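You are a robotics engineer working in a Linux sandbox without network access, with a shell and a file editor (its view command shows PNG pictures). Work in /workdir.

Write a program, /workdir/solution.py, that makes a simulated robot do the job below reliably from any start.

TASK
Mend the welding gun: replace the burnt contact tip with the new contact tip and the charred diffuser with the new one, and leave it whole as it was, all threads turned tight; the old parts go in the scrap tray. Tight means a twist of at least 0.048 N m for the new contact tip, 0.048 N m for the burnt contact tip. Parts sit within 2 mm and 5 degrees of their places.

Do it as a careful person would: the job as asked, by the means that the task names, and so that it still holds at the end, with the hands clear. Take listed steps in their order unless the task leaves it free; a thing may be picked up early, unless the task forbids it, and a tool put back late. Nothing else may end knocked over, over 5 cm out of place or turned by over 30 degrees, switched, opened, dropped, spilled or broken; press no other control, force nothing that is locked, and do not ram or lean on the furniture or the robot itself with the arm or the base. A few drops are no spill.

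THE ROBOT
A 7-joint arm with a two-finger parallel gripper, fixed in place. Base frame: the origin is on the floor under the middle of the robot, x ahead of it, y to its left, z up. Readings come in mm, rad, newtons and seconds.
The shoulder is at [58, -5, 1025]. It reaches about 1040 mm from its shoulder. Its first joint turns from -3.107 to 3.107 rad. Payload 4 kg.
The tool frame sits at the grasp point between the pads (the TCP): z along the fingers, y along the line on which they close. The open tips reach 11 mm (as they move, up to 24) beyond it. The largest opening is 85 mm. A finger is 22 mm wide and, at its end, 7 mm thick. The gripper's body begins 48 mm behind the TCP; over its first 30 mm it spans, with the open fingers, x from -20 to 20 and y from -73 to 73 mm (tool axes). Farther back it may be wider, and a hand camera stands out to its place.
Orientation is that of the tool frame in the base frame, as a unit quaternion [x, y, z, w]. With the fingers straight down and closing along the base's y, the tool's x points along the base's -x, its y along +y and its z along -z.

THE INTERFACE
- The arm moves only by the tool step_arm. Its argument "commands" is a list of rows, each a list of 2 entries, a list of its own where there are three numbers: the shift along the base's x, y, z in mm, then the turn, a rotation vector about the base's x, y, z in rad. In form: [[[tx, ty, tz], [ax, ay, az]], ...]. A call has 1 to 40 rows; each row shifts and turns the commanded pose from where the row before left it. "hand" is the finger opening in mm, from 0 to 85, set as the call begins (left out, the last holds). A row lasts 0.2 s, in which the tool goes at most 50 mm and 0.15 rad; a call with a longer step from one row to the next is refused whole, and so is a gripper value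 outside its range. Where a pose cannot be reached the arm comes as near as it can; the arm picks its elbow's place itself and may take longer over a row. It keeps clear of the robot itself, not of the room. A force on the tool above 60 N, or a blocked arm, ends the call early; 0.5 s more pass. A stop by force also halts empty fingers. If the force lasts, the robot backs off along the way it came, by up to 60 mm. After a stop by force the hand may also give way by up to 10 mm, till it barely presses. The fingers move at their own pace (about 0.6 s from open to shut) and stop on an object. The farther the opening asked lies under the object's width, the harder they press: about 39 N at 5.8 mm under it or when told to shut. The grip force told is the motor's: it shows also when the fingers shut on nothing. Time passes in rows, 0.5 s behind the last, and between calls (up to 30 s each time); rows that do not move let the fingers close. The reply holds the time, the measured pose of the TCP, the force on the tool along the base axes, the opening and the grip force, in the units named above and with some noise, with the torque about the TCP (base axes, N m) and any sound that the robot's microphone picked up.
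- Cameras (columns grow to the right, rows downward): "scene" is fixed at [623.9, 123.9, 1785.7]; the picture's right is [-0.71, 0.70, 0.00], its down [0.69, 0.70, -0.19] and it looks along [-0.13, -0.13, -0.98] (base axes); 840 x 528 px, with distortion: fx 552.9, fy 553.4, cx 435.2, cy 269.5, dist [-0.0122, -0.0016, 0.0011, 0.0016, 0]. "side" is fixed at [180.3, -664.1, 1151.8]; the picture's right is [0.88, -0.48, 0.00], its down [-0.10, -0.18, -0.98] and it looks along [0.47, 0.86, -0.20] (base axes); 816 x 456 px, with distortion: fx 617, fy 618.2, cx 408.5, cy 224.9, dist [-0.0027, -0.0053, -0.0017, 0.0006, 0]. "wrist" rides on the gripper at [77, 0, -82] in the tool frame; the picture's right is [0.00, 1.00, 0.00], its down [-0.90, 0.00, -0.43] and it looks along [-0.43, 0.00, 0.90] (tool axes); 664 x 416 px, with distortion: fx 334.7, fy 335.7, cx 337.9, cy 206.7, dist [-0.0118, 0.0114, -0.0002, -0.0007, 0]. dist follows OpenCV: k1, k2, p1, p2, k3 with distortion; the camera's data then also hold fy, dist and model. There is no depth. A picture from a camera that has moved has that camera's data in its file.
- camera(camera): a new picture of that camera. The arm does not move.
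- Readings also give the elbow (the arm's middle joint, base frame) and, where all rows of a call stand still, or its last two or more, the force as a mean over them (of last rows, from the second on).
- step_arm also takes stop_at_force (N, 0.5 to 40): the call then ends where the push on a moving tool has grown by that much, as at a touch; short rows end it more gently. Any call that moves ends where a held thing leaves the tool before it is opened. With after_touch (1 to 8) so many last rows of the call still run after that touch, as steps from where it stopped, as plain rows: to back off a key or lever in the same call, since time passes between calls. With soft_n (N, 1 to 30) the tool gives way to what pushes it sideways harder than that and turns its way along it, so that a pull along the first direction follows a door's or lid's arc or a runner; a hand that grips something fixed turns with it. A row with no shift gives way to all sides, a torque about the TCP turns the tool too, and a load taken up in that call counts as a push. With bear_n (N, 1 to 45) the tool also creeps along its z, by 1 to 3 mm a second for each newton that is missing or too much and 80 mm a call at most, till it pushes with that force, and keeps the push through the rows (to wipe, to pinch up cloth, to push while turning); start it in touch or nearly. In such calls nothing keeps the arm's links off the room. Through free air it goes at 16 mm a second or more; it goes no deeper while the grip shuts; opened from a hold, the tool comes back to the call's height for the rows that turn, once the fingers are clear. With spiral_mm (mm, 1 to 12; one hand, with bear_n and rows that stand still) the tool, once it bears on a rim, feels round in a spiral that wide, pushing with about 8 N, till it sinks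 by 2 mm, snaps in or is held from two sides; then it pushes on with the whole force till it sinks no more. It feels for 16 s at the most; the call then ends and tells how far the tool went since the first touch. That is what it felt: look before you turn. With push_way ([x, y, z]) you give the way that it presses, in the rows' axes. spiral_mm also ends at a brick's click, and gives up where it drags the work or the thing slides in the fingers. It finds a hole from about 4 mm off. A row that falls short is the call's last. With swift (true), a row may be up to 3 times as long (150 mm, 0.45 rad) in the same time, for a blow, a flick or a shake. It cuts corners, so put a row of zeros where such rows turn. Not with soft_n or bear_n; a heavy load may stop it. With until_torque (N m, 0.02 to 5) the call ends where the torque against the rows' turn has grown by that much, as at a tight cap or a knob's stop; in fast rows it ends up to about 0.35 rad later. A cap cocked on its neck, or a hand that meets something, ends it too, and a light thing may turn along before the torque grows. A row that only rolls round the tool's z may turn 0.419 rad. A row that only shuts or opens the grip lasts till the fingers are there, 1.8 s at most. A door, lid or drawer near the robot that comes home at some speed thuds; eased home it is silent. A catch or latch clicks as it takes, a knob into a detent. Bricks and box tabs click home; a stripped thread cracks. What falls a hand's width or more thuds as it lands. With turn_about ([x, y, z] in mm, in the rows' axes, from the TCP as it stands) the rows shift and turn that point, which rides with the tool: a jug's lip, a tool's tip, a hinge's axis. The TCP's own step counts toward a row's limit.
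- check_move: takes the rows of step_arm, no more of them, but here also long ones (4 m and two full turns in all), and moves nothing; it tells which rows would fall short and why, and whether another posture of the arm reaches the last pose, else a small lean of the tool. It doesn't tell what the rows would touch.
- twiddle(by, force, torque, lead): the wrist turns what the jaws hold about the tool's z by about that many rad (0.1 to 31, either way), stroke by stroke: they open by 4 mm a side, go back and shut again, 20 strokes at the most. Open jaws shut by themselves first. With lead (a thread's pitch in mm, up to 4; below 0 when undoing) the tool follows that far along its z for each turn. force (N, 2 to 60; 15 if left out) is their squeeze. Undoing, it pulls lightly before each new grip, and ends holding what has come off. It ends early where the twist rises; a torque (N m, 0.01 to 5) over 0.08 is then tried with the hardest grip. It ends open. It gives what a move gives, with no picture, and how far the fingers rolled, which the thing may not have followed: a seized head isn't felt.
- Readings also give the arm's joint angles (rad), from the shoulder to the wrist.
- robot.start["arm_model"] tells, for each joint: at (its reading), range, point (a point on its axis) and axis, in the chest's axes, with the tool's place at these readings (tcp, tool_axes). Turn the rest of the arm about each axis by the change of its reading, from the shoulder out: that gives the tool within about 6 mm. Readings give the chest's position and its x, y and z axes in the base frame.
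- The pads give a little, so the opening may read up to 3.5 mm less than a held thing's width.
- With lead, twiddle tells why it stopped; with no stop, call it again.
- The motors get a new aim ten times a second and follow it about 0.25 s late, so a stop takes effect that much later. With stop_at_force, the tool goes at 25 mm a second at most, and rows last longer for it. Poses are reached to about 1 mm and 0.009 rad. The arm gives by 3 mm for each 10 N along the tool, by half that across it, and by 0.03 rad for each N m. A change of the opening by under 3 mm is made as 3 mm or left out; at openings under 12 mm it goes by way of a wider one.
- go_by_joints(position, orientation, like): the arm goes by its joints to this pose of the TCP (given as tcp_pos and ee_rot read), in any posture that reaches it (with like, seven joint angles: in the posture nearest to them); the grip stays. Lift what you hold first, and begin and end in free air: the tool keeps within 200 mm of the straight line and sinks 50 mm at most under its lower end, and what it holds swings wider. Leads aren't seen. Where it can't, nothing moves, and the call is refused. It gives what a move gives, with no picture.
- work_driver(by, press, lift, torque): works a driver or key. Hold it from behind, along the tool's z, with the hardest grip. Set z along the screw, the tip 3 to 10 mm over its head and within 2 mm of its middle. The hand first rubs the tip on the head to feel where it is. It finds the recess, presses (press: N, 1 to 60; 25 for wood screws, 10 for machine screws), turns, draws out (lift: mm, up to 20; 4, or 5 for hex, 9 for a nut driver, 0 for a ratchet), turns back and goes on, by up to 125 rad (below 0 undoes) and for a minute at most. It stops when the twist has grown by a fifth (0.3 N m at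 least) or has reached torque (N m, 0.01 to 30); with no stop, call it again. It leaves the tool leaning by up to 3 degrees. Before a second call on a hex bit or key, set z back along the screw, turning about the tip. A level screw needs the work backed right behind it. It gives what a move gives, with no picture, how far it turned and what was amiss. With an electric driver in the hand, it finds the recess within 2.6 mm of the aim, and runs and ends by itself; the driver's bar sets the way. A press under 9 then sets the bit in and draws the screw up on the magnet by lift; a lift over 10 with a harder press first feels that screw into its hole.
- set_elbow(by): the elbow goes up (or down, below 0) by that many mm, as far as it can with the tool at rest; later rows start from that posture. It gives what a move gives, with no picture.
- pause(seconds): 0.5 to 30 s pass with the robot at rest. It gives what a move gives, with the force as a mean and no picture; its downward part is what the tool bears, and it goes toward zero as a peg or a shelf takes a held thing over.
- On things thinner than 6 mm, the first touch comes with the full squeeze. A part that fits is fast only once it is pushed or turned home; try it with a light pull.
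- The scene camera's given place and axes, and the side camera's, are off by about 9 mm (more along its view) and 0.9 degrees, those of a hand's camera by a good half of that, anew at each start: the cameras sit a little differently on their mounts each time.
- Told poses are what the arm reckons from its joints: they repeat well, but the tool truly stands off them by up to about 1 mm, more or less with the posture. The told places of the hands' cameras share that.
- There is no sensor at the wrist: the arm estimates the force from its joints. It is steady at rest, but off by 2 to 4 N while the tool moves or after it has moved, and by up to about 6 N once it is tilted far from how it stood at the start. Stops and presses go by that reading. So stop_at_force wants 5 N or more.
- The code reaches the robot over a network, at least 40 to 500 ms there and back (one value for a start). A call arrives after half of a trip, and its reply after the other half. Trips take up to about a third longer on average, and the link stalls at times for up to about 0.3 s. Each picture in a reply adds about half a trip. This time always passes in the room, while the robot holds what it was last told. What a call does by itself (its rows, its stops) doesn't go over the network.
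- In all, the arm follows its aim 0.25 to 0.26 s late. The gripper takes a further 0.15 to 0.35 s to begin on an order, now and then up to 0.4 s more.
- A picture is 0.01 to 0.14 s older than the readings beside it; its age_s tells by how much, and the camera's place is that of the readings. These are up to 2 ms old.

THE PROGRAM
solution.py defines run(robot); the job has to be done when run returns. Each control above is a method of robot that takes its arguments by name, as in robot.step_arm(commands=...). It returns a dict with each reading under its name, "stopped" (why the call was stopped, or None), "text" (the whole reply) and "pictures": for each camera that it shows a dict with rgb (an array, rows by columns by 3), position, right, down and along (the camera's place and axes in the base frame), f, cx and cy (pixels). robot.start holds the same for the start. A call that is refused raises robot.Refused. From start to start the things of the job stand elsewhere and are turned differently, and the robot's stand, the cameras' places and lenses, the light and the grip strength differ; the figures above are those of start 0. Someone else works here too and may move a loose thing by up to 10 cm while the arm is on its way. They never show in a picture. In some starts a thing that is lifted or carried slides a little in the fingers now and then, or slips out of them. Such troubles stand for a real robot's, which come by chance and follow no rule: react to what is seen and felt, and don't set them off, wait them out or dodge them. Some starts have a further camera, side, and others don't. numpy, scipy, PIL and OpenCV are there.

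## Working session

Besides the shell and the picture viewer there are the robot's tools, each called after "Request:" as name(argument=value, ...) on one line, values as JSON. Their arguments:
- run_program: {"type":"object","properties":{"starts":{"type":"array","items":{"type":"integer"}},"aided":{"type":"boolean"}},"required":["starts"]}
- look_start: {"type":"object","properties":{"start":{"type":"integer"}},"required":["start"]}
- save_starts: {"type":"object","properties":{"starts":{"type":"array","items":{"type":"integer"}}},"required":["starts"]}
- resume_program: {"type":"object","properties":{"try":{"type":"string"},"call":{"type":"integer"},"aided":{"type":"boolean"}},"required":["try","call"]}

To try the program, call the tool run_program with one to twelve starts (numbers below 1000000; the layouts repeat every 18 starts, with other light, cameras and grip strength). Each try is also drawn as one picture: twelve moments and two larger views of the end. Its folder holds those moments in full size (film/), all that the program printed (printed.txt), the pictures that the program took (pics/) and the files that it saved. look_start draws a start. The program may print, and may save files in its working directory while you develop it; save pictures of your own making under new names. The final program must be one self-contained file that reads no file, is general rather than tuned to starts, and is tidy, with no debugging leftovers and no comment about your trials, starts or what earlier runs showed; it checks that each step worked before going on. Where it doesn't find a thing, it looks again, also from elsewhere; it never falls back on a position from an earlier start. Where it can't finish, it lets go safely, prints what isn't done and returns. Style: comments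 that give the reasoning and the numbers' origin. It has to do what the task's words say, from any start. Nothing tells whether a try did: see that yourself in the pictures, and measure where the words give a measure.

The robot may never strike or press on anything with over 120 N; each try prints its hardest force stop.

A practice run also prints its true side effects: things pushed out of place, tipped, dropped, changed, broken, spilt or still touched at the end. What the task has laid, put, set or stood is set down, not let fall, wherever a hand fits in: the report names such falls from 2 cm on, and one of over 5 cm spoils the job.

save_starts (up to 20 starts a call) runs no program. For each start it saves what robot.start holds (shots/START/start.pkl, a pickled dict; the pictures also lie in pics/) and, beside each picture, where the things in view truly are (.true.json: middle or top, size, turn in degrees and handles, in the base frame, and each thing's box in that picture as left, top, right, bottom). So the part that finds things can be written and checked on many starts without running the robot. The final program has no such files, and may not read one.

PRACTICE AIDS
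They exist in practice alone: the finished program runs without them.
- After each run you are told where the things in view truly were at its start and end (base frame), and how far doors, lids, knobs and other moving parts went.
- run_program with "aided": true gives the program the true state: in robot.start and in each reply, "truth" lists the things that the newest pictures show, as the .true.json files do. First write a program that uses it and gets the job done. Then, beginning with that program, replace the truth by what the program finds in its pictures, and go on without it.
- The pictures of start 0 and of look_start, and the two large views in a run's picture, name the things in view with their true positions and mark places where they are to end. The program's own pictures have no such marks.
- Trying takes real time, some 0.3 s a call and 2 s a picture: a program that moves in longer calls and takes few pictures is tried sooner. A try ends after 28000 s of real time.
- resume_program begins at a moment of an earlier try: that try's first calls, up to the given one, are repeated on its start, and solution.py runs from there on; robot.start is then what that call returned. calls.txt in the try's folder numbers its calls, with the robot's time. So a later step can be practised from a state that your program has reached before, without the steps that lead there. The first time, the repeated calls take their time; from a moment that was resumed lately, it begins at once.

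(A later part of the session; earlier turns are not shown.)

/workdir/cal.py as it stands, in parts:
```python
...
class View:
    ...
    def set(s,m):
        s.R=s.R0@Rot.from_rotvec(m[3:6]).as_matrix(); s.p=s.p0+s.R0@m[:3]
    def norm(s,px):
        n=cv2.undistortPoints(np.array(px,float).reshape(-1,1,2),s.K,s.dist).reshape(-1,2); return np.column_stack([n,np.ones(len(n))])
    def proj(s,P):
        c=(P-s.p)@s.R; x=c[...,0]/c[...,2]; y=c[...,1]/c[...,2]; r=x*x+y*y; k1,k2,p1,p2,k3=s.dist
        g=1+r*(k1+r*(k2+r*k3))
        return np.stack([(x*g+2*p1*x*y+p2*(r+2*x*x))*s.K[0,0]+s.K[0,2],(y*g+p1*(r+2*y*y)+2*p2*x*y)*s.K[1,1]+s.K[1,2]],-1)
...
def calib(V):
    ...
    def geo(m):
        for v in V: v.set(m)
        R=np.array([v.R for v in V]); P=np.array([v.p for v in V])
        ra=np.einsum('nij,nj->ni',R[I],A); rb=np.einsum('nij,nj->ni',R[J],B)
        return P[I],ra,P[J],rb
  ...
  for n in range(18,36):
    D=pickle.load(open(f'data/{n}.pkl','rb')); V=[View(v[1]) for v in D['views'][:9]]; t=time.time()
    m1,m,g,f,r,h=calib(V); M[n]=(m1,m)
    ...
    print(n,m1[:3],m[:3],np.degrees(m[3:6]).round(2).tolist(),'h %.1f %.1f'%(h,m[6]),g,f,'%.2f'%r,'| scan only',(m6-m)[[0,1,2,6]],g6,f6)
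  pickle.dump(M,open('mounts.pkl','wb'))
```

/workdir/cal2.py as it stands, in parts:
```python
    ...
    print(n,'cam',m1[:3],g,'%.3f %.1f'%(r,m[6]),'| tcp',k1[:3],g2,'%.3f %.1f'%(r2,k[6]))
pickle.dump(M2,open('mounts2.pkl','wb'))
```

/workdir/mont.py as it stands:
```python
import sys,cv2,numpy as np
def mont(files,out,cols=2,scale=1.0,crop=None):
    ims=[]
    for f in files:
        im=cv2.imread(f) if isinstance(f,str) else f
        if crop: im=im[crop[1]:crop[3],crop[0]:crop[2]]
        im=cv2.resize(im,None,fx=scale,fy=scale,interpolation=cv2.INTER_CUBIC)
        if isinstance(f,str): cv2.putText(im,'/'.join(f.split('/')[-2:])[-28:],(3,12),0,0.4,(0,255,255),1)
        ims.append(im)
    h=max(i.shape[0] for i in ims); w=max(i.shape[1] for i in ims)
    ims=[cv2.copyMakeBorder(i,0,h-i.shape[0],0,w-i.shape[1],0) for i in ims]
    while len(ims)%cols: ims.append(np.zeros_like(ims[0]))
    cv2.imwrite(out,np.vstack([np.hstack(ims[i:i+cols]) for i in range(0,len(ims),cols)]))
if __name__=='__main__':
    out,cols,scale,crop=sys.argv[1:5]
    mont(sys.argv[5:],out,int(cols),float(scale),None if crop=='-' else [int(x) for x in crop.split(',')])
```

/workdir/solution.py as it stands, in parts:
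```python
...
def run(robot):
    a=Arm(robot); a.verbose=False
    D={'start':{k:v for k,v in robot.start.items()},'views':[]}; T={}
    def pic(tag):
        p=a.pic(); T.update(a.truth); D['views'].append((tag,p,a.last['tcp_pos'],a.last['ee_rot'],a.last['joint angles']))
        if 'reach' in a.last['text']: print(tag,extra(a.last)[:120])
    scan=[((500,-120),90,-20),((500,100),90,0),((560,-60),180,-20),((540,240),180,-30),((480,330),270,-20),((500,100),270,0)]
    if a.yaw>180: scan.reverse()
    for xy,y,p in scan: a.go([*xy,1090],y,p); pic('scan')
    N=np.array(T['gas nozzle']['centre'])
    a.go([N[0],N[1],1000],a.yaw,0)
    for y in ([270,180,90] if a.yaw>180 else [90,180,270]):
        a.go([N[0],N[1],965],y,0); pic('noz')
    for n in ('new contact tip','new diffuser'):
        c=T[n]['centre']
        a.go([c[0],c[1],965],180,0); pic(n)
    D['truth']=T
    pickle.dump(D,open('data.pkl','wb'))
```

```bash
cd /workdir; cat > fing2.py <<'EOF'
from cal import *
from mont import mont
from scipy.optimize import minimize
from scipy.ndimage import map_coordinates
M=pickle.load(open('mounts.pkl','rb'));M2=pickle.load(open('mounts2.pkl','rb')); np.set_printoptions(precision=2,suppress=True,linewidth=200)
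def edges(a=43.8,b=48.8,zr=-27.):
    inn=[];out=[]; d=.3
    for s in (-1,1):
        for z in np.linspace(zr+2,3,20): inn.append([11,s*(a+d),z]); out.append([11,s*(a-d),z])
        for z in np.linspace(zr+2,-3,20): inn.append([11,s*(b-d),z]); out.append([11,s*(b+d),z])
        for y in np.linspace(a+.7,b-.7,14): inn.append([11,s*y,zr+d]); out.append([11,s*y,zr-d])
    return np.array(inn),np.array(out)
res=[];ims=[];M3={}
for n in range(18,36):
    D=pickle.load(open(f'data/{n}.pkl','rb'))
    g=np.mean([np.log(v[1]['rgb'].mean(2)+8) for v in D['views'][:6]],0); g=cv2.GaussianBlur(g,(0,0),.8)
    Rt=Rot.from_matrix([Rot.from_quat(v[3]).as_matrix().T@View(v[1]).R0 for v in D['views'][:6]]).mean().as_matrix()
    v=View(D['views'][0][1]); v.R0=Rt; v.p0=np.array([77,0,-81.8]); v.set(M2[n][0]); A,B=edges()
    def score(t):
        t=np.atleast_2d(t)[:,None]; ua=v.proj(A-t); ub=v.proj(B-t)
        return np.tanh((map_coordinates(g,[ua[...,1],ua[...,0]],order=1)-map_coordinates(g,[ub[...,1],ub[...,0]],order=1))/.4).mean(1)
    G=np.array(list(itertools.product(np.arange(-4,4.1,.4),repeat=3))); t=G[score(G).argmax()]
    t=minimize(lambda t:-score(t)[0],t,method='Nelder-Mead',options=dict(initial_simplex=t+np.vstack([np.zeros(3),np.eye(3)*.3]),xatol=.01)).x
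    res.append(t); print(n,t,'%.2f'%score(t)[0], 'vs cam-based',t+Rt@(M2[n][0][:3]-M[n][0][:3]))
    M3[n]=np.r_[M2[n][0][:3]+Rt.T@t,M2[n][0][3:]]
    v.set(M3[n]); ys=np.r_[np.arange(-56,-30,.1),np.arange(30,56,.1)]; zs=np.arange(14,-34,-.1)
    u=v.proj(np.stack(np.broadcast_arrays(11.,ys[None],zs[:,None]),-1)); ims.append(map_coordinates(g,[u[...,1],u[...,0]],order=1))
res=np.array(res); print(res.mean(0),res.std(0)); pickle.dump(M3,open('mounts3.pkl','wb'))
m=np.mean(ims,0); m=((m-m.min())/np.ptp(m)*255).astype('u1'); m=cv2.cvtColor(m,cv2.COLOR_GRAY2BGR)
for y in (-48.8,-43.8,-42.5,42.5,43.8,48.8): m[::6,np.abs(ys-y).argmin()]=(0,0,255)
for z in (11,0,-27): m[np.abs(zs-z).argmin(),::6]=(0,0,255)
cv2.imwrite('v/a.png',m)
EOF
python3 fing2.py
```

```text
18 [-0.21 -0.15  0.78] 0.85 vs cam-based [-0.77  0.16  0.45]
19 [-0.44 -0.32 -0.01] 0.85 vs cam-based [-0.15 -0.32  0.34]
20 [-0.35 -0.6  -0.2 ] 0.86 vs cam-based [-0.61  0.11 -0.32]
21 [-0.3  -0.37  0.26] 0.82 vs cam-based [-0.28 -0.03 -0.07]
22 [-0.47 -0.01 -0.48] 0.82 vs cam-based [-0.73 -0.14 -0.56]
23 [-0.95  0.    0.42] 0.86 vs cam-based [-0.79  0.13  0.07]
24 [-0.36 -0.45  2.29] 0.85 vs cam-based [-0.37 -0.15  1.09]
25 [-0.44 -0.37  2.85] 0.86 vs cam-based [-0.   -0.46  2.71]
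26 [-1.6  -0.46  0.85] 0.90 vs cam-based [-1.32 -0.27 -0.16]
27 [-0.12 -0.31 -0.44] 0.86 vs cam-based [-0.35 -0.15  0.17]
28 [-1.   -0.2   1.32] 0.80 vs cam-based [-0.97  0.16  0.51]
29 [-0.42 -0.51 -0.28] 0.85 vs cam-based [-0.31 -0.3  -0.16]
30 [-0.41 -0.67  2.39] 0.81 vs cam-based [-0.52 -0.31  1.74]
31 [-0.67 -0.07 -0.3 ] 0.86 vs cam-based [-0.79 -0.14  0.54]
32 [-0.74 -0.23  0.07] 0.83 vs cam-based [-0.77 -0.39 -0.49]
33 [-0.6  -0.53  0.13] 0.86 vs cam-based [-0.38 -0.22  1.22]
34 [ 0.07 -0.24  0.01] 0.86 vs cam-based [-0.14 -0.25 -0.01]
35 [-0.86 -0.3   1.22] 0.86 vs cam-based [-1.2  -0.4   1.19]
[-0.55 -0.32  0.6 ] [0.37 0.19 1.  ]
```

View /workdir/v/a.png

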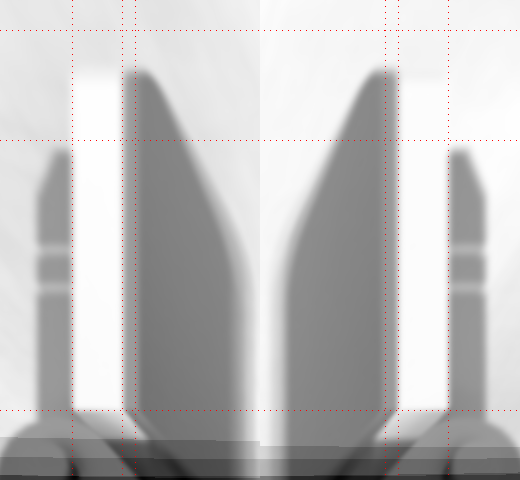

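```bash
cd /workdir
cat > col.py <<'EOF'
from cal import *
from mont import mont
def tint(rgb):
    L=np.log(cv2.GaussianBlur(rgb.astype('f4'),(0,0),.7)+4)
    return np.dstack([L[...,0]-L[...,1],L[...,2]-L[...,1],L.mean(2)])
def bench(V):
    t=np.concatenate([tint(v.rgb)[:260:4,::4].reshape(-1,3) for v in V]); g=t[t[:,0]+t[:,1]<-.16]
    return np.median(g,0),len(g)/len(t)
if __name__=='__main__':
  ims=[]
  for n in range(18,36):
    D=pickle.load(open(f'data/{n}.pkl','rb')); V=[View(v[1]) for v in D['views'][:9]]
    b,f=bench(V[:6]); 
    fing=np.median(np.concatenate([tint(v.rgb)[290:330,175:190].reshape(-1,3) for v in V[:6]]),0)
    print(n,b.round(2),round(f,2),[round(float(bench([v])[0][2]),2) for v in V], (fing-b).round(2))
    if n in (18,24,21):
      for k in (3,7):
        t=tint(V[k].rgb)-b
        ims.append(np.clip(np.dstack([128+300*t[...,1],128+100*t[...,2],128+300*t[...,0]]),0,255).astype('u1'))
  mont(ims[::2]+ims[1::2],'v/a.png',3,.8)
EOF
python3 col.py
```

```text
18 [-0.09 -0.2   5.29] 0.55 [5.22, 5.24, 5.31, 5.32, 5.31, 5.3, 5.28, 5.18, 5.29] [ 0.14  0.11 -0.45]
19 [-0.15 -0.15  4.65] 0.59 [4.7, 4.59, 4.68, 4.67, 4.67, 4.58, 4.6, 4.54, 4.65] [ 0.11  0.07 -1.17]
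20 [-0.16 -0.17  4.83] 0.57 [4.86, 4.76, 4.9, 4.81, 4.84, 4.8, 4.84, 4.79, 4.73] [ 0.14  0.08 -0.99]
21 [-0.1  -0.2   4.72] 0.54 [4.78, 4.74, 4.71, 4.73, 4.78, 4.65, 4.78, 4.6, 4.71] [ 0.15  0.13 -0.16]
22 [-0.14 -0.14  4.9 ] 0.57 [4.88, 4.85, 4.89, 4.93, 4.95, 4.87, 4.88, 4.77, 4.81] [ 0.15  0.12 -0.29]
23 [-0.11 -0.16  4.96] 0.6 [4.9, 4.89, 4.96, 4.99, 4.99, 4.96, 4.89, 4.86, 4.9] [ 0.14  0.11 -0.61]
24 [-0.17 -0.11  4.6 ] 0.56 [4.66, 4.6, 4.56, 4.61, 4.62, 4.51, 4.66, 4.53, 4.57] [ 0.13  0.07 -1.24]
25 [-0.19 -0.09  4.95] 0.61 [4.93, 4.93, 4.93, 4.98, 4.98, 4.97, 4.92, 4.89, 4.95] [ 0.11  0.06 -1.16]
26 [-0.07 -0.2   4.8 ] 0.53 [4.82, 4.79, 4.74, 4.78, 4.85, 4.86, 4.73, 4.71, 4.78] [ 0.12  0.06 -1.23]
27 [-0.19 -0.09  4.92] 0.57 [4.96, 4.92, 4.92, 4.91, 4.9, 4.9, 4.95, 4.93, 4.95] [ 0.12  0.06 -1.1 ]
28 [-0.11 -0.16  4.82] 0.54 [4.74, 4.88, 4.87, 4.78, 4.93, 4.8, 4.76, 4.73, 4.81] [ 0.15  0.11 -0.11]
29 [-0.12 -0.14  4.71] 0.56 [4.8, 4.66, 4.71, 4.69, 4.74, 4.73, 4.72, 4.71, 4.74] [ 0.15  0.12 -0.08]
30 [-0.11 -0.14  5.05] 0.59 [5.05, 4.97, 5.1, 5.06, 5.0, 5.03, 5.04, 4.93, 4.93] [ 0.12  0.06 -1.24]
31 [-0.09 -0.18  4.92] 0.59 [5.0, 4.84, 4.88, 5.0, 4.94, 4.87, 4.87, 4.87, 4.9] [ 0.12  0.06 -1.06]
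32 [-0.12 -0.2   4.7 ] 0.5 [4.71, 4.72, 4.6, 4.76, 4.75, 4.67, 4.71, 4.61, 4.76] [ 0.15  0.1  -0.98]
33 [-0.12 -0.18  4.87] 0.61 [4.91, 4.87, 4.87, 4.83, 4.84, 4.9, 4.77, 4.8, 4.8] [ 0.15  0.13 -0.09]
34 [-0.19 -0.08  4.89] 0.59 [4.8, 4.95, 4.9, 4.89, 4.97, 4.87, 4.86, 4.86, 4.87] [ 0.14  0.12 -0.18]
35 [-0.17 -0.11  4.92] 0.59 [4.9, 4.9, 5.0, 4.82, 4.98, 4.91, 4.85, 4.89, 4.94] [ 0.12  0.08 -1.19]
```

View /workdir/v/a.png

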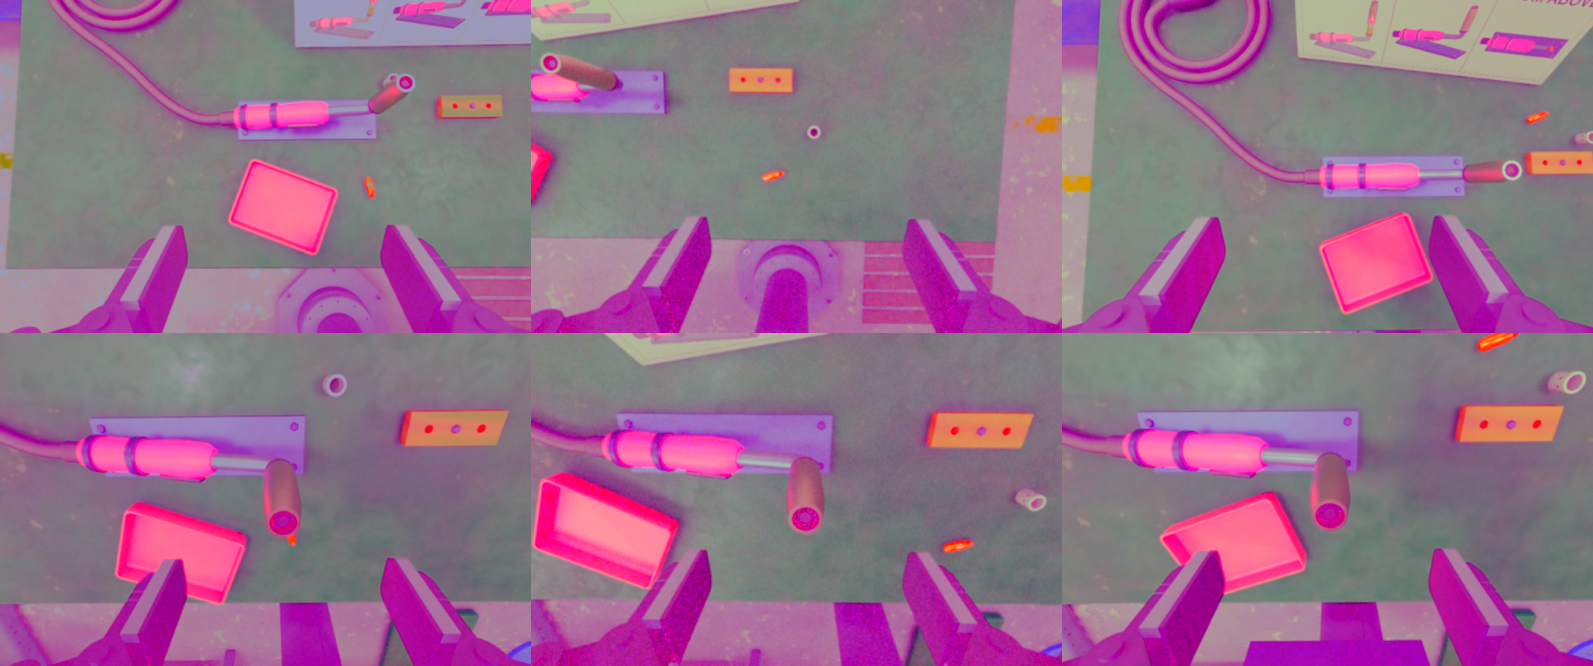

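```bash
cd /workdir
cat > p1.py <<'EOF'
"""Mend the welding gun: swap its contact tip and its diffuser.

The nozzle is pulled off and stood on the bench, the burnt tip is unscrewed and
the charred diffuser lifted off, both into the scrap tray. The new diffuser goes
on, the new tip is stood in its bore and screwed tight, and the nozzle is pressed
home. Everything is found with the hand's camera, which is calibrated first.

Lengths are in mm, angles in degrees unless a name or comment says otherwise.
"""
import itertools
import math
from dataclasses import dataclass

import cv2
import numpy as np
from scipy.ndimage import distance_transform_edt, map_coordinates, maximum_filter
from scipy.optimize import least_squares, minimize
from scipy.spatial.transform import Rotation

UP = np.array([0.0, 0.0, 1.0])


class Trouble(Exception):
    """A step that can't be done; the text says what is amiss."""


# ---------------------------------------------------------------- the things

@dataclass(frozen=True)
class Part:
    """A turned part, measured in close pictures. Its axis runs from foot to head."""
    name: str
    profile: tuple   # (height above the foot, radius) along the outside
    bores: tuple     # radius of the opening in the foot and in the head, 0 for none
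    tint: tuple      # usual colour, in the terms of View.tint
    spread: tuple    # how far light and sheen move that colour

    @property
    def length(self):
        return self.profile[-1][0]

    @property
    def radius(self):
        return max(r for _, r in self.profile)


TIP_PROFILE = ((0, 3.6), (8, 3.9), (8, 6), (29, 6), (33, 5.2), (36, 3.2))
SLEEVE_PROFILE = ((0, 9.5), (22, 9.5))
NOZZLE = Part("gas nozzle", ((0, 12.5), (52, 12.5), (76, 10.5)), (10, 8),
              (.12, .0, -.4), (.06, .1, .45))
NEW_TIP = Part("new contact tip", TIP_PROFILE, (0, 0), (.6, -.25, -.2), (.25, .2, .6))
OLD_TIP = Part("burnt contact tip", TIP_PROFILE, (0, 0), (.15, .1, -.9), (.1, .1, .45))
NEW_DIFFUSER = Part("new diffuser", SLEEVE_PROFILE, (7, 7), (.14, .1, .2), (.06, .08, .45))
OLD_DIFFUSER = Part("charred diffuser", SLEEVE_PROFILE, (7, 7), (.27, .04, -.6), (.1, .1, .45))

# Heights on the gun, from the rim of the seated nozzle.
BENCH_BELOW_RIM = 172
TRAY_SIZE, TRAY_WALL, TRAY_FLOOR = (150, 110), 28, 4


@dataclass
class Pose:
    """Where a part is: its middle and the unit vector from its foot to its head."""
    middle: np.ndarray
    axis: np.ndarray
    score: float = 0.0

    @property
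    def standing(self):
        return abs(self.axis[2]) > 0.7


def unit(v):
    return v / max(np.linalg.norm(v), 1e-9)


def heading(angle):
    return np.array([math.cos(math.radians(angle)), math.sin(math.radians(angle)), 0.0])


def bearing(v):
    return math.degrees(math.atan2(v[1], v[0]))


# ------------------------------------------------------------------ the hand

def fingertip(opening):
    """How far the tips lie beyond the TCP: they swing on 57 mm links."""
    return math.sqrt(57.15 ** 2 - (opening / 2 - 4.9) ** 2) - 32.6


def finger_boxes(opening):
    """Pads, finger backs and knuckles as (x, y, z) ranges in the tool frame."""
    y, z = opening / 2, fingertip(opening)
    boxes = [((-11, 11), (y, y + 7), (z - 38, z)),
             ((-8, 8), (y, y + 12), (z - 45, z - 6)),
             ((-18, 18), (y, y + 32), (z - 62, z - 36))]
    return boxes + [(x, (-b, -a), z) for x, (a, b), z in boxes]


# --------------------------------------------------------------------- seeing

def log_colour(rgb):
    """log red/green, log blue/green and log brightness: gain and cast only shift these."""
    c = np.log(cv2.GaussianBlur(rgb.astype(np.float32), (0, 0), 0.7) + 4)
    return np.dstack([c[..., 0] - c[..., 1], c[..., 2] - c[..., 1], c.mean(2)])


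def sample(image, px):
    """The image's values at pixel positions px[..., 2], zero outside of it."""
    flat = px.reshape(-1, 2).astype(np.float32)
    rows = -(-len(flat) // 4096)     # remap takes no map with a side over 32767
    grid = np.zeros((rows * 4096, 2), np.float32) if rows > 1 else flat.copy()
    grid[:len(flat)] = flat
    out = cv2.remap(image, grid.reshape(rows, -1, 2), None, cv2.INTER_LINEAR)
    return out.reshape(len(grid), -1)[:len(flat)].reshape(px.shape[:-1] + image.shape[2:])


class View:
    """A picture of the hand's camera with the pose of the tool that took it."""

    LENS_AT = np.array([77.0, 0.0, -82.0])   # the camera's nominal place on the tool

    def __init__(self, picture, tcp, tool, opening):
        self.colour = log_colour(picture["rgb"])
        self.tcp, self.tool, self.opening = tcp, tool, opening
        self.lens = np.array([[picture["f"], 0, picture["cx"]],
                              [0, picture.get("fy", picture["f"]), picture["cy"]], [0, 0, 1]])
        self.dist = np.array(picture.get("dist", np.zeros(5)), float)
        self.told_axes = Rotation.from_matrix(np.column_stack(
            [picture["right"], picture["down"], picture["along"]])).as_matrix()
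        self.told_eye = np.array(picture["position"], float)
        self.mount(np.zeros(6))

    def mount(self, error):
        """Take account of the mount's error: a shift in tool axes, a turn (rad) in its own."""
        self.eye = self.tcp + self.tool @ (self.LENS_AT + error[:3])
        self.axes = self.told_axes @ Rotation.from_rotvec(error[3:]).as_matrix()

    def develop(self, error, bench_colour):
        """Work out the tint (colour less the bench's) and which pixels the fingers leave."""
        self.mount(error)
        self.tint = self.colour - bench_colour.astype(np.float32)
        self.clear = np.ones(self.tint.shape[:2], np.float32)
        for box in finger_boxes(self.opening):
            corners = self.tcp + np.array(list(itertools.product(*box))) @ self.tool.T
            cv2.fillConvexPoly(self.clear, cv2.convexHull(self.project(corners).astype(np.int32)), 0)
        self.clear = cv2.erode(self.clear, np.ones((7, 7)))
        return self

    def project(self, points):
        c = (points - self.eye) @ self.axes
        depth = np.maximum(c[..., 2], 1.0)
        # Far outside the picture the distortion's polynomial would fold points back in.
        x, y = np.clip(c[..., 0] / depth, -2, 2), np.clip(c[..., 1] / depth, -2, 2)
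        k1, k2, p1, p2, k3 = self.dist
        r = x * x + y * y
        g = 1 + r * (k1 + r * (k2 + r * k3))
        u = x * g + 2 * p1 * x * y + p2 * (r + 2 * x * x)
        v = y * g + 2 * p2 * x * y + p1 * (r + 2 * y * y)
        return np.stack([u * self.lens[0, 0] + self.lens[0, 2],
                         v * self.lens[1, 1] + self.lens[1, 2]], -1)

    def bench(self):
        """1 where the green top shows; grey lies at (.14, .11), so the cut is half way."""
        red, blue, light = cv2.split(cv2.blur(self.tint, (3, 3)))
        return ((red < .075) & (np.abs(blue) < .1) & (light > -1.0)).astype(np.float32)

    def red(self):
        """1 on the red of the tray and the gun's handle; copper and wood lack its blue."""
        red, blue, _ = cv2.split(self.tint)
        return ((red > .4) & (blue > -.02)).astype(np.float32)

    def likeness(self, part):
        away = (self.tint - np.float32(part.tint)) / np.float32(part.spread)
        return np.exp(-0.5 * (away ** 2).sum(2))


def bench_colour(views):
    """The median of the greenish pixels: the top's two ratios sum to -.3, grey's to 0."""
    colours = np.concatenate([v.colour[::4, ::4].reshape(-1, 3) for v in views])
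    green = colours[colours[:, 0] + colours[:, 1] < -.16]
    if len(green) < 0.05 * len(colours):
        raise Trouble("no bench in view")
    return np.median(green, 0)


# ---------------------------------------------------------------- calibration

class Matches:
    """Spots that two pictures share; the two rays of each must meet."""

    def __init__(self, views):
        self.views = views
        spots = [self.spots(v) for v in views]
        rows = []
        for i, j in itertools.combinations(range(len(views)), 2):
            (px, rays_i, looks_i), (_, rays_j, looks_j) = spots[i], spots[j]
            for best, second in cv2.BFMatcher().knnMatch(looks_i, looks_j, k=2):
                if best.distance < 0.8 * second.distance:
                    a, b = best.queryIdx, best.trainIdx
                    rows.append((i, j, px[a], rays_i[a], rays_j[b]))
        self.columns = [np.array(c) for c in zip(*rows)]
        # The told mount is good to some 10 mm at the bench: wider misses are mismatches.
        _, miss, depths, sine = self.meet(np.zeros(6))
        keep = (np.abs(miss) < 12) & (depths.min(0) > 150) & (depths.max(0) < 900) & (sine > .15)
        self.columns = [c[keep] for c in self.columns]

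    @staticmethod
    def spots(view):
        """SIFT spots, with the contrast evened out so that the bench's mottle counts too."""
        light = view.colour[..., 2]
        even = 128 + 110 * np.tanh((light - cv2.GaussianBlur(light, (0, 0), 12)) / 0.2)
        sift = cv2.SIFT_create(1500, contrastThreshold=0.015, enable_precise_upscale=True)
        keys, looks = sift.detectAndCompute(even.astype(np.uint8), None)
        px = np.array([k.pt for k in keys])
        flat = cv2.undistortPoints(px[:, None], view.lens, view.dist)[:, 0]
        return px, np.column_stack([flat, np.ones(len(flat))]), looks

    def meet(self, error):
        """Per match: the point, the rays' miss in pixels, both depths, their angle's sine."""
        for view in self.views:
            view.mount(error)
        i, j, _, a, b = self.columns
        axes = np.array([v.axes for v in self.views])
        eyes = np.array([v.eye for v in self.views])
        a, b = np.einsum("nij,nj->ni", axes[i], a), np.einsum("nij,nj->ni", axes[j], b)
        base, normal = eyes[j] - eyes[i], np.cross(a, b)
        sine = np.linalg.norm(normal, axis=1) + 1e-9
        depths = np.array([(np.cross(base, ray) * normal).sum(1) for ray in (b, a)]) / sine ** 2
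        miss = (base * normal).sum(1) / sine * self.views[0].lens[0, 0] / np.hypot(*depths)
        return eyes[i] + depths[0][:, None] * a, miss, depths, sine


def shift_by_pads(views, error):
    """Refine the camera's place on the bright side faces of the wide open pads.

    Far spots fix the camera's turn well but its place only to 2 mm. The pads stand
    still in the mean of the pictures, and grips are aimed relative to them.
    """
    light = np.mean([v.colour[..., 2] for v in views], 0)
    inside, outside = [], []
    for side in (-1, 1):
        # The face lies at x = 11, |y| from 43.8 to 48.8, and ends at z = -27.
        edges = [((43.8, z), (.3, 0)) for z in np.linspace(-25, 3, 20)]
        edges += [((48.8, z), (-.3, 0)) for z in np.linspace(-25, -3, 20)]
        edges += [((y, -27), (0, .3)) for y in np.linspace(44.5, 48.1, 14)]
        for (y, z), (dy, dz) in edges:
            inside.append((11, side * (y + dy), z + dz))
            outside.append((11, side * (y - dy), z - dz))
    view = views[0]
    view.mount(error)

    def contrast(shifts):
        shifts = np.atleast_2d(shifts)[:, None]
        bright, dark = (sample(light, view.project(view.tcp + (np.array(p) - shifts) @ view.tool.T))
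                        for p in (inside, outside))
        return np.tanh((bright - dark) / 0.4).mean(1)

    shifts = np.array(list(itertools.product(np.arange(-4.8, 4.9, 0.4), repeat=3)))
    shift, cost = polish(lambda s: -contrast(s)[0], shifts[contrast(shifts).argmax()], [.3] * 3)
    return shift if cost < -0.4 else np.zeros(3)


def polish(cost, start, steps):
    """The nearby minimum of cost and its value; steps are the first trial steps."""
    simplex = np.asarray(start, float) + np.vstack([np.zeros(len(steps)), np.diag(steps)])
    best = minimize(cost, start, method="Nelder-Mead",
                    options=dict(initial_simplex=simplex, xatol=0.03, fatol=1e-3, maxfev=250))
    return best.x, best.fun


def calibrate(views):
    """The mount's error, the bench's colour and its rough height, from a sweep of views."""
    colour, matches = bench_colour(views), Matches(views)
    if len(matches.columns[0]) < 60:
        raise Trouble("too little in view to calibrate the camera")
    error = np.zeros(6)
    for scale in (3, 1, 0.5):
        error = least_squares(lambda e: matches.meet(e)[1], error, loss="cauchy", f_scale=scale,
                              x_scale=[1, 1, 1, .003, .003, .003]).x
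    for _ in range(2):
        error[:3] += shift_by_pads(views, error)
        error[3:] = least_squares(lambda turn: matches.meet(np.r_[error[:3], turn])[1], error[3:],
                                  loss="cauchy", f_scale=0.5, x_scale=.003).x
    points, miss, _, _ = matches.meet(error)
    first, _, px, _, _ = matches.columns
    on_bench = np.zeros(len(px), bool)
    for i, view in enumerate(views):
        green = view.develop(error, colour).bench()
        on_bench[first == i] = sample(green, px[first == i]) > 0.5
    heights = points[on_bench & (np.abs(miss) < 1.5), 2]
    if len(heights) < 10:
        raise Trouble("the bench's height can't be made out")
    crowd = (np.abs(heights[:, None] - heights) < 3).sum(1)
    return error, colour, np.median(heights[np.abs(heights - heights[crowd.argmax()]) < 4])


# ------------------------------------------------------------- fitting a part

def outline(part, pose, eye):
    """The edges of a part as seen from eye: points, and the outward direction at each."""
    foot = pose.middle - pose.axis * part.length / 2
    eye_height = (eye - foot) @ pose.axis
    toward = eye - foot - eye_height * pose.axis
    eye_off = max(np.linalg.norm(toward), 1e-6)
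    toward = unit(toward)
    across = np.cross(pose.axis, toward)
    pieces = []     # rows of height, radius and angle round the axis (rad, 0 toward the eye)

    def arc(height, radius, half_angle):
        count = max(int(radius * half_angle / 1.2), 2)     # a point per 2.4 mm, as below
        angles = ((np.arange(count) + .5) / count * 2 - 1) * half_angle
        pieces.append(np.column_stack([np.full(count, height), np.full(count, radius), angles]))

    for (h0, r0), (h1, r1) in zip(part.profile, part.profile[1:]):
        if h1 == h0:
            continue
        count = max(int((h1 - h0) / 2.4), 1)
        heights = h0 + (np.arange(count) + .5) / count * (h1 - h0)
        slope = (r1 - r0) / (h1 - h0)
        radii = r0 + slope * (heights - h0)
        cosine = (radii - slope * (heights - eye_height)) / eye_off    # where the view grazes
        seen = np.abs(cosine) < 1
        for side in (-1, 1):
            pieces.append(np.column_stack([heights, radii, side * np.arccos(cosine.clip(-1, 1))])[seen])
    # A rim shows whole where its face is turned to the eye, else only its near side.
    rims = [(*part.profile[0], part.bores[0], -1), (*part.profile[-1], part.bores[1], 1)]
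    rims += [(h0, r1, 0, -1) for (h0, _), (h1, r1) in zip(part.profile, part.profile[1:]) if h0 == h1]
    for height, radius, bore, facing in rims:
        if (eye_height - height) * facing > 0.15 * eye_off:
            arc(height, radius, math.pi)
            if bore:
                arc(height, bore, math.pi)
        elif eye_off > radius:
            arc(height, radius, math.acos(radius / eye_off))
    is_rim = np.concatenate([np.full(len(p), len(p) > 1 and p[0, 0] == p[-1, 0]) for p in pieces])
    heights, radii, angles = np.concatenate(pieces).T
    radial = np.cos(angles)[:, None] * toward + np.sin(angles)[:, None] * across
    points = foot + heights[:, None] * pose.axis + radii[:, None] * radial
    along = np.where(is_rim[:, None], np.cross(pose.axis, radial), pose.axis)
    normals = np.cross(along, points - eye)
    return points, normals / np.linalg.norm(normals, axis=1, keepdims=True)


def edge_score(part, pose, views, shifts=np.zeros((1, 3)), reach=1.0, in_hand=False):
    """From 0 to 1, how clearly the part's outline shows, for each shift of its pose.

    Colours are compared `reach` pixels to either side of the outline.
    """
    total, count = np.zeros(len(shifts)), np.zeros(len(shifts))
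    for view in views:
        points, normals = outline(part, pose, view.eye)
        step = normals * reach * ((points - view.eye) @ view.axes[:, 2:]) / view.lens[0, 0]
        points = points + shifts[:, None]
        a, b = view.project(points + step), view.project(points - step)
        usable = np.ones_like(view.clear) if in_hand else view.clear
        seen = np.minimum(sample(usable, a), sample(usable, b)) > 0.99
        # Colour ratios change about half as much across an edge as brightness does.
        jump = np.linalg.norm((sample(view.tint, a) - sample(view.tint, b)) * (2, 2, 1), axis=-1)
        total += (seen * jump / (jump + 0.3)).sum(1) / seen.shape[1]
        count += seen.mean(1)
    return total / np.maximum(count, 0.7)
EOF
cat > tv.py <<'EOF'
from p1 import *
import pickle,time,os
from mont import mont
np.set_printoptions(precision=1,suppress=True,linewidth=200)
def load(n):
    D=pickle.load(open(f'data/{n}.pkl','rb'))
    V=[View(p,np.array(t),Rotation.from_quat(q).as_matrix(),85) for _,p,t,q,_ in D['views']]
    for v,d in zip(V,D['views']): v.rgb=d[1]['rgb']
    f=f'data/{n}.cal'
    if not os.path.exists(f): pickle.dump(calibrate(V[:6]),open(f,'wb'))
    e,c,h=pickle.load(open(f,'rb'))
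    return [v.develop(e,c) for v in V],D['truth'],e,c,h
def draw(v,part,pose,half=40,k=4,rgb=None):
    c=v.project(pose.middle).round().astype(int); im=cv2.copyMakeBorder((v.rgb if rgb is None else rgb)[...,::-1].copy(),200,200,200,200,0)
    c=np.clip(c,-100,[760,510]); im=cv2.resize(im[c[1]+200-half:c[1]+200+half,c[0]+200-half:c[0]+200+half],None,fx=k,fy=k,interpolation=cv2.INTER_CUBIC)
    for u in v.project(outline(part,pose,v.eye)[0]):
        cv2.circle(im,tuple(((u-c+half+.5)*k-.5).round().astype(int).tolist()),1,(0,255,255),-1)
    return im
EOF
cat > t1.py <<'EOF'
from tv import *
ims=[]
for n in range(18,36):
    t=time.time(); V,T,e,c,h=load(n); N=np.array(T['gas nozzle']['centre']); o=[]
    for mode in (0,1):
        W=V[6:9]
        if mode:
            for v in W: v.eye=v.told_eye+v.tool@e[:3]
        S=np.array(list(itertools.product(np.arange(-3,3.1,.75),repeat=3))); s=S[edge_score(NOZZLE,Pose(N,UP),W,S).argmax()]
        s,f=polish(lambda s:-edge_score(NOZZLE,Pose(N+s,UP),W)[0],s,[.4]*3)
        r=[v.tool[:2,:2].T@(polish(lambda d:-edge_score(NOZZLE,Pose(N+s+[*d,0],UP),[v])[0],[0,0],[.4]*2)[0]) for v in W]
        o+=[s,'%.2f'%-f,np.mean(r,0),'%.2f'%np.std(r,0).mean()]
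        if mode==0 and n in (20,29): ims+=[draw(v,NOZZLE,Pose(N+s,UP),60,3) for v in W[:2]]
    print(n,'%.1f'%h,*o)
mont(ims,'v/a.png',4)
EOF
time python3 t1.py
```

```text
Traceback (most recent call last):
  File "/workdir/t1.py", line 4, in <module>
    t=time.time(); V,T,e,c,h=load(n); N=np.array(T['gas nozzle']['centre']); o=[]
                             ~~~~^^^
  File "/workdir/tv.py", line 10, in load
    if not os.path.exists(f): pickle.dump(calibrate(V[:6]),open(f,'wb'))
                                          ~~~~~~~~~^^^^^^^
  File "/workdir/p1.py", line 291, in calibrate
    on_bench[first == i] = sample(green, px[first == i]) > 0.5
                           ~~~~~~^^^^^^^^^^^^^^^^^^^^^^^
  File "/workdir/p1.py", line 115, in sample
    out = cv2.remap(image, grid.reshape(rows, -1, 2), None, cv2.INTER_LINEAR)
                           ~~~~~~~~~~~~^^^^^^^^^^^^^
ValueError: cannot reshape array of size 0 into shape (0,newaxis,2)

real	0m1.990s
user	0m2.185s
sys	0m0.366s
```

View /workdir/v/a.png

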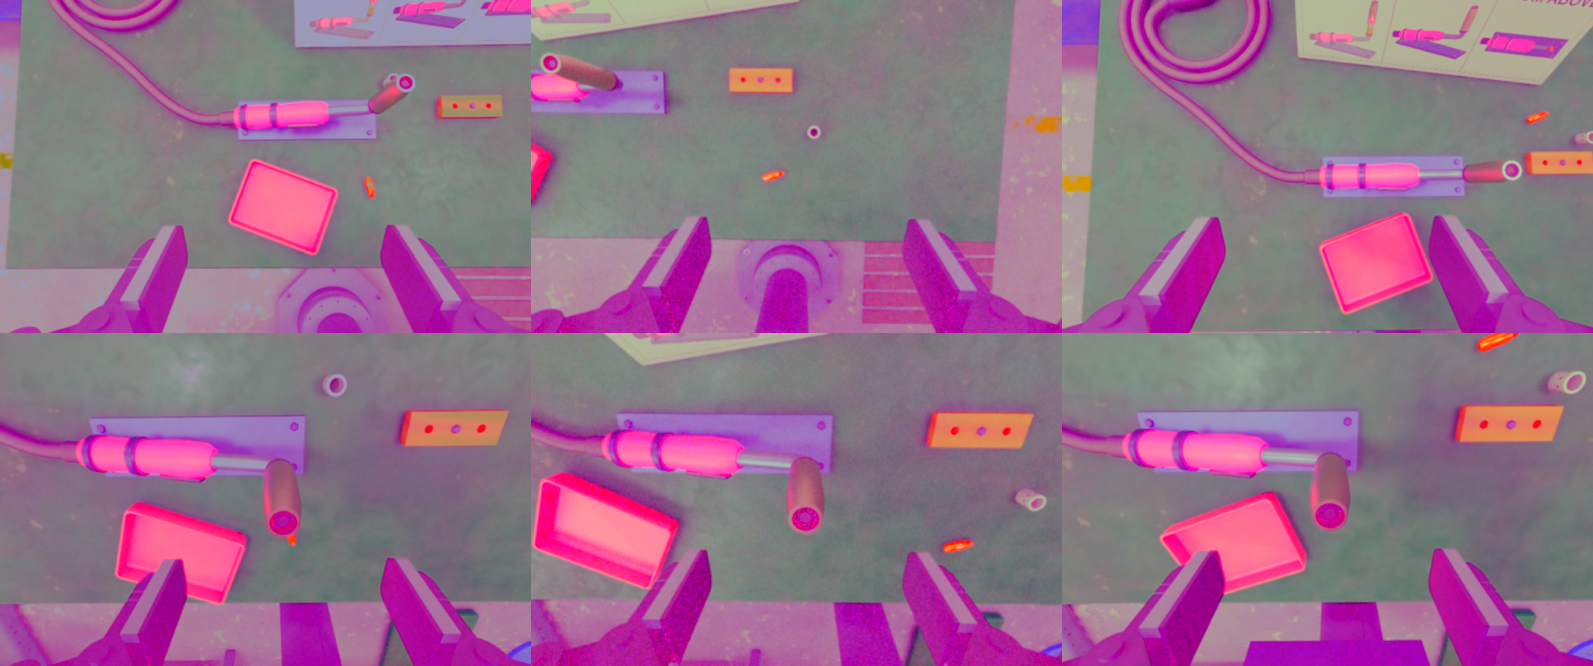

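```bash
cd /workdir; python3 - <<'EOF'
s=open('p1.py').read()
a=s.index("    flat = px.reshape(-1, 2).astype"); b=s.index("class View:")
s=s[:a]+'''    count = px.size // 2
    grid = np.zeros((count // 256 + 1, 256, 2), np.float32)   # remap wants a picture-like map
    grid.reshape(-1, 2)[:count] = px.reshape(-1, 2)
    values = cv2.remap(image, grid, None, cv2.INTER_LINEAR)
    return values.reshape(grid.size // 2, -1)[:count].reshape(px.shape[:-1] + image.shape[2:])


'''+s[b:]
open('p1.py','w').write(s)
EOF
rm -f data/*.cal v/a.png; time python3 t1.py
```

```text
18 738.9 [-0.1 -0.1  0.7] 0.52 [-0. -0.] 0.04 [ 0.3 -1.1  1.1] 0.52 [-0.1 -0.1] 0.08
19 739.9 [0.  0.  0.6] 0.56 [-0.1 -0. ] 0.08 [ 0.2 -0.5  0.5] 0.56 [ 0. -0.] 0.09
20 739.2 [-0.   0.3  0.9] 0.53 [-0.  -0.3] 0.09 [ 0.2 -0.3  0.9] 0.54 [0. 0.] 0.12
21 739.2 [-0.1  0.7  1.1] 0.48 [-0.1 -0.5] 0.17 [0.9 0.4 1.2] 0.49 [-0.1 -0.4] 0.15
22 737.0 [0.2 0.1 0.7] 0.51 [ 0.2 -0.1] 0.37 [-0.1  1.   0.9] 0.52 [-0.1 -0.2] 0.17
23 739.4 [0.2 0.2 1.5] 0.54 [ 0. -0.] 0.15 [0.6 0.8 1.7] 0.54 [-0.  -0.1] 0.07
24 741.0 [-0.7  0.4  1.3] 0.54 [-0.1  0.2] 0.17 [ 0.2 -0.   1.4] 0.54 [-0.1  0.2] 0.11
25 740.1 [-0.4 -1.3  0.2] 0.55 [-0.  0.] 0.15 [ 0.5 -1.1  0.4] 0.54 [-0.1 -0.1] 0.17
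26 738.6 [ 1.3 -0.9  0.5] 0.56 [ 0.  -0.2] 0.09 [ 2.1 -1.2  0.9] 0.57 [ 0.  -0.2] 0.09
27 739.1 [0.6 1.2 0.7] 0.52 [-0.  -0.2] 0.12 [0.5 0.2 0.8] 0.52 [-0.  -0.3] 0.08
28 737.3 [1.3 0.3 1. ] 0.51 [-0.   0.1] 0.07 [2.1 0.  1.2] 0.51 [-0.  0.] 0.07
29 739.1 [0.1 0.2 1.4] 0.56 [ 0.  -0.2] 0.11 [-0.5 -0.4  0.8] 0.55 [-0.  -0.3] 0.08
30 741.2 [-0.7 -0.5  0.8] 0.52 [-0.1 -0.2] 0.15 [-1.  -0.1  0.7] 0.52 [-0.2 -0.1] 0.05
31 738.9 [-0.   0.6  0.8] 0.54 [-0.   0.2] 0.12 [-0.3 -0.3  0.6] 0.54 [-0.1  0.1] 0.10
32 738.8 [-0.2  0.1 -0. ] 0.52 [-0.   0.2] 0.11 [ 0.4 -0.7  0.6] 0.52 [-0.   0.2] 0.11
33 738.6 [-0.1 -0.6  0.5] 0.57 [-0.  -0.1] 0.08 [-0.6 -1.3  0.3] 0.57 [-0.  -0.1] 0.03
34 739.6 [ 0.  -0.8  0.7] 0.54 [-0.   0.1] 0.19 [-0.3 -0.3  0.9] 0.54 [-0.   0.1] 0.19
35 739.0 [-0.3 -0.4  0.5] 0.55 [ 0. -0.] 0.12 [-0.9 -0.6  0.6] 0.55 [-0.  -0.1] 0.06
real	0m26.847s
user	0m32.416s
sys	0m2.951s
```

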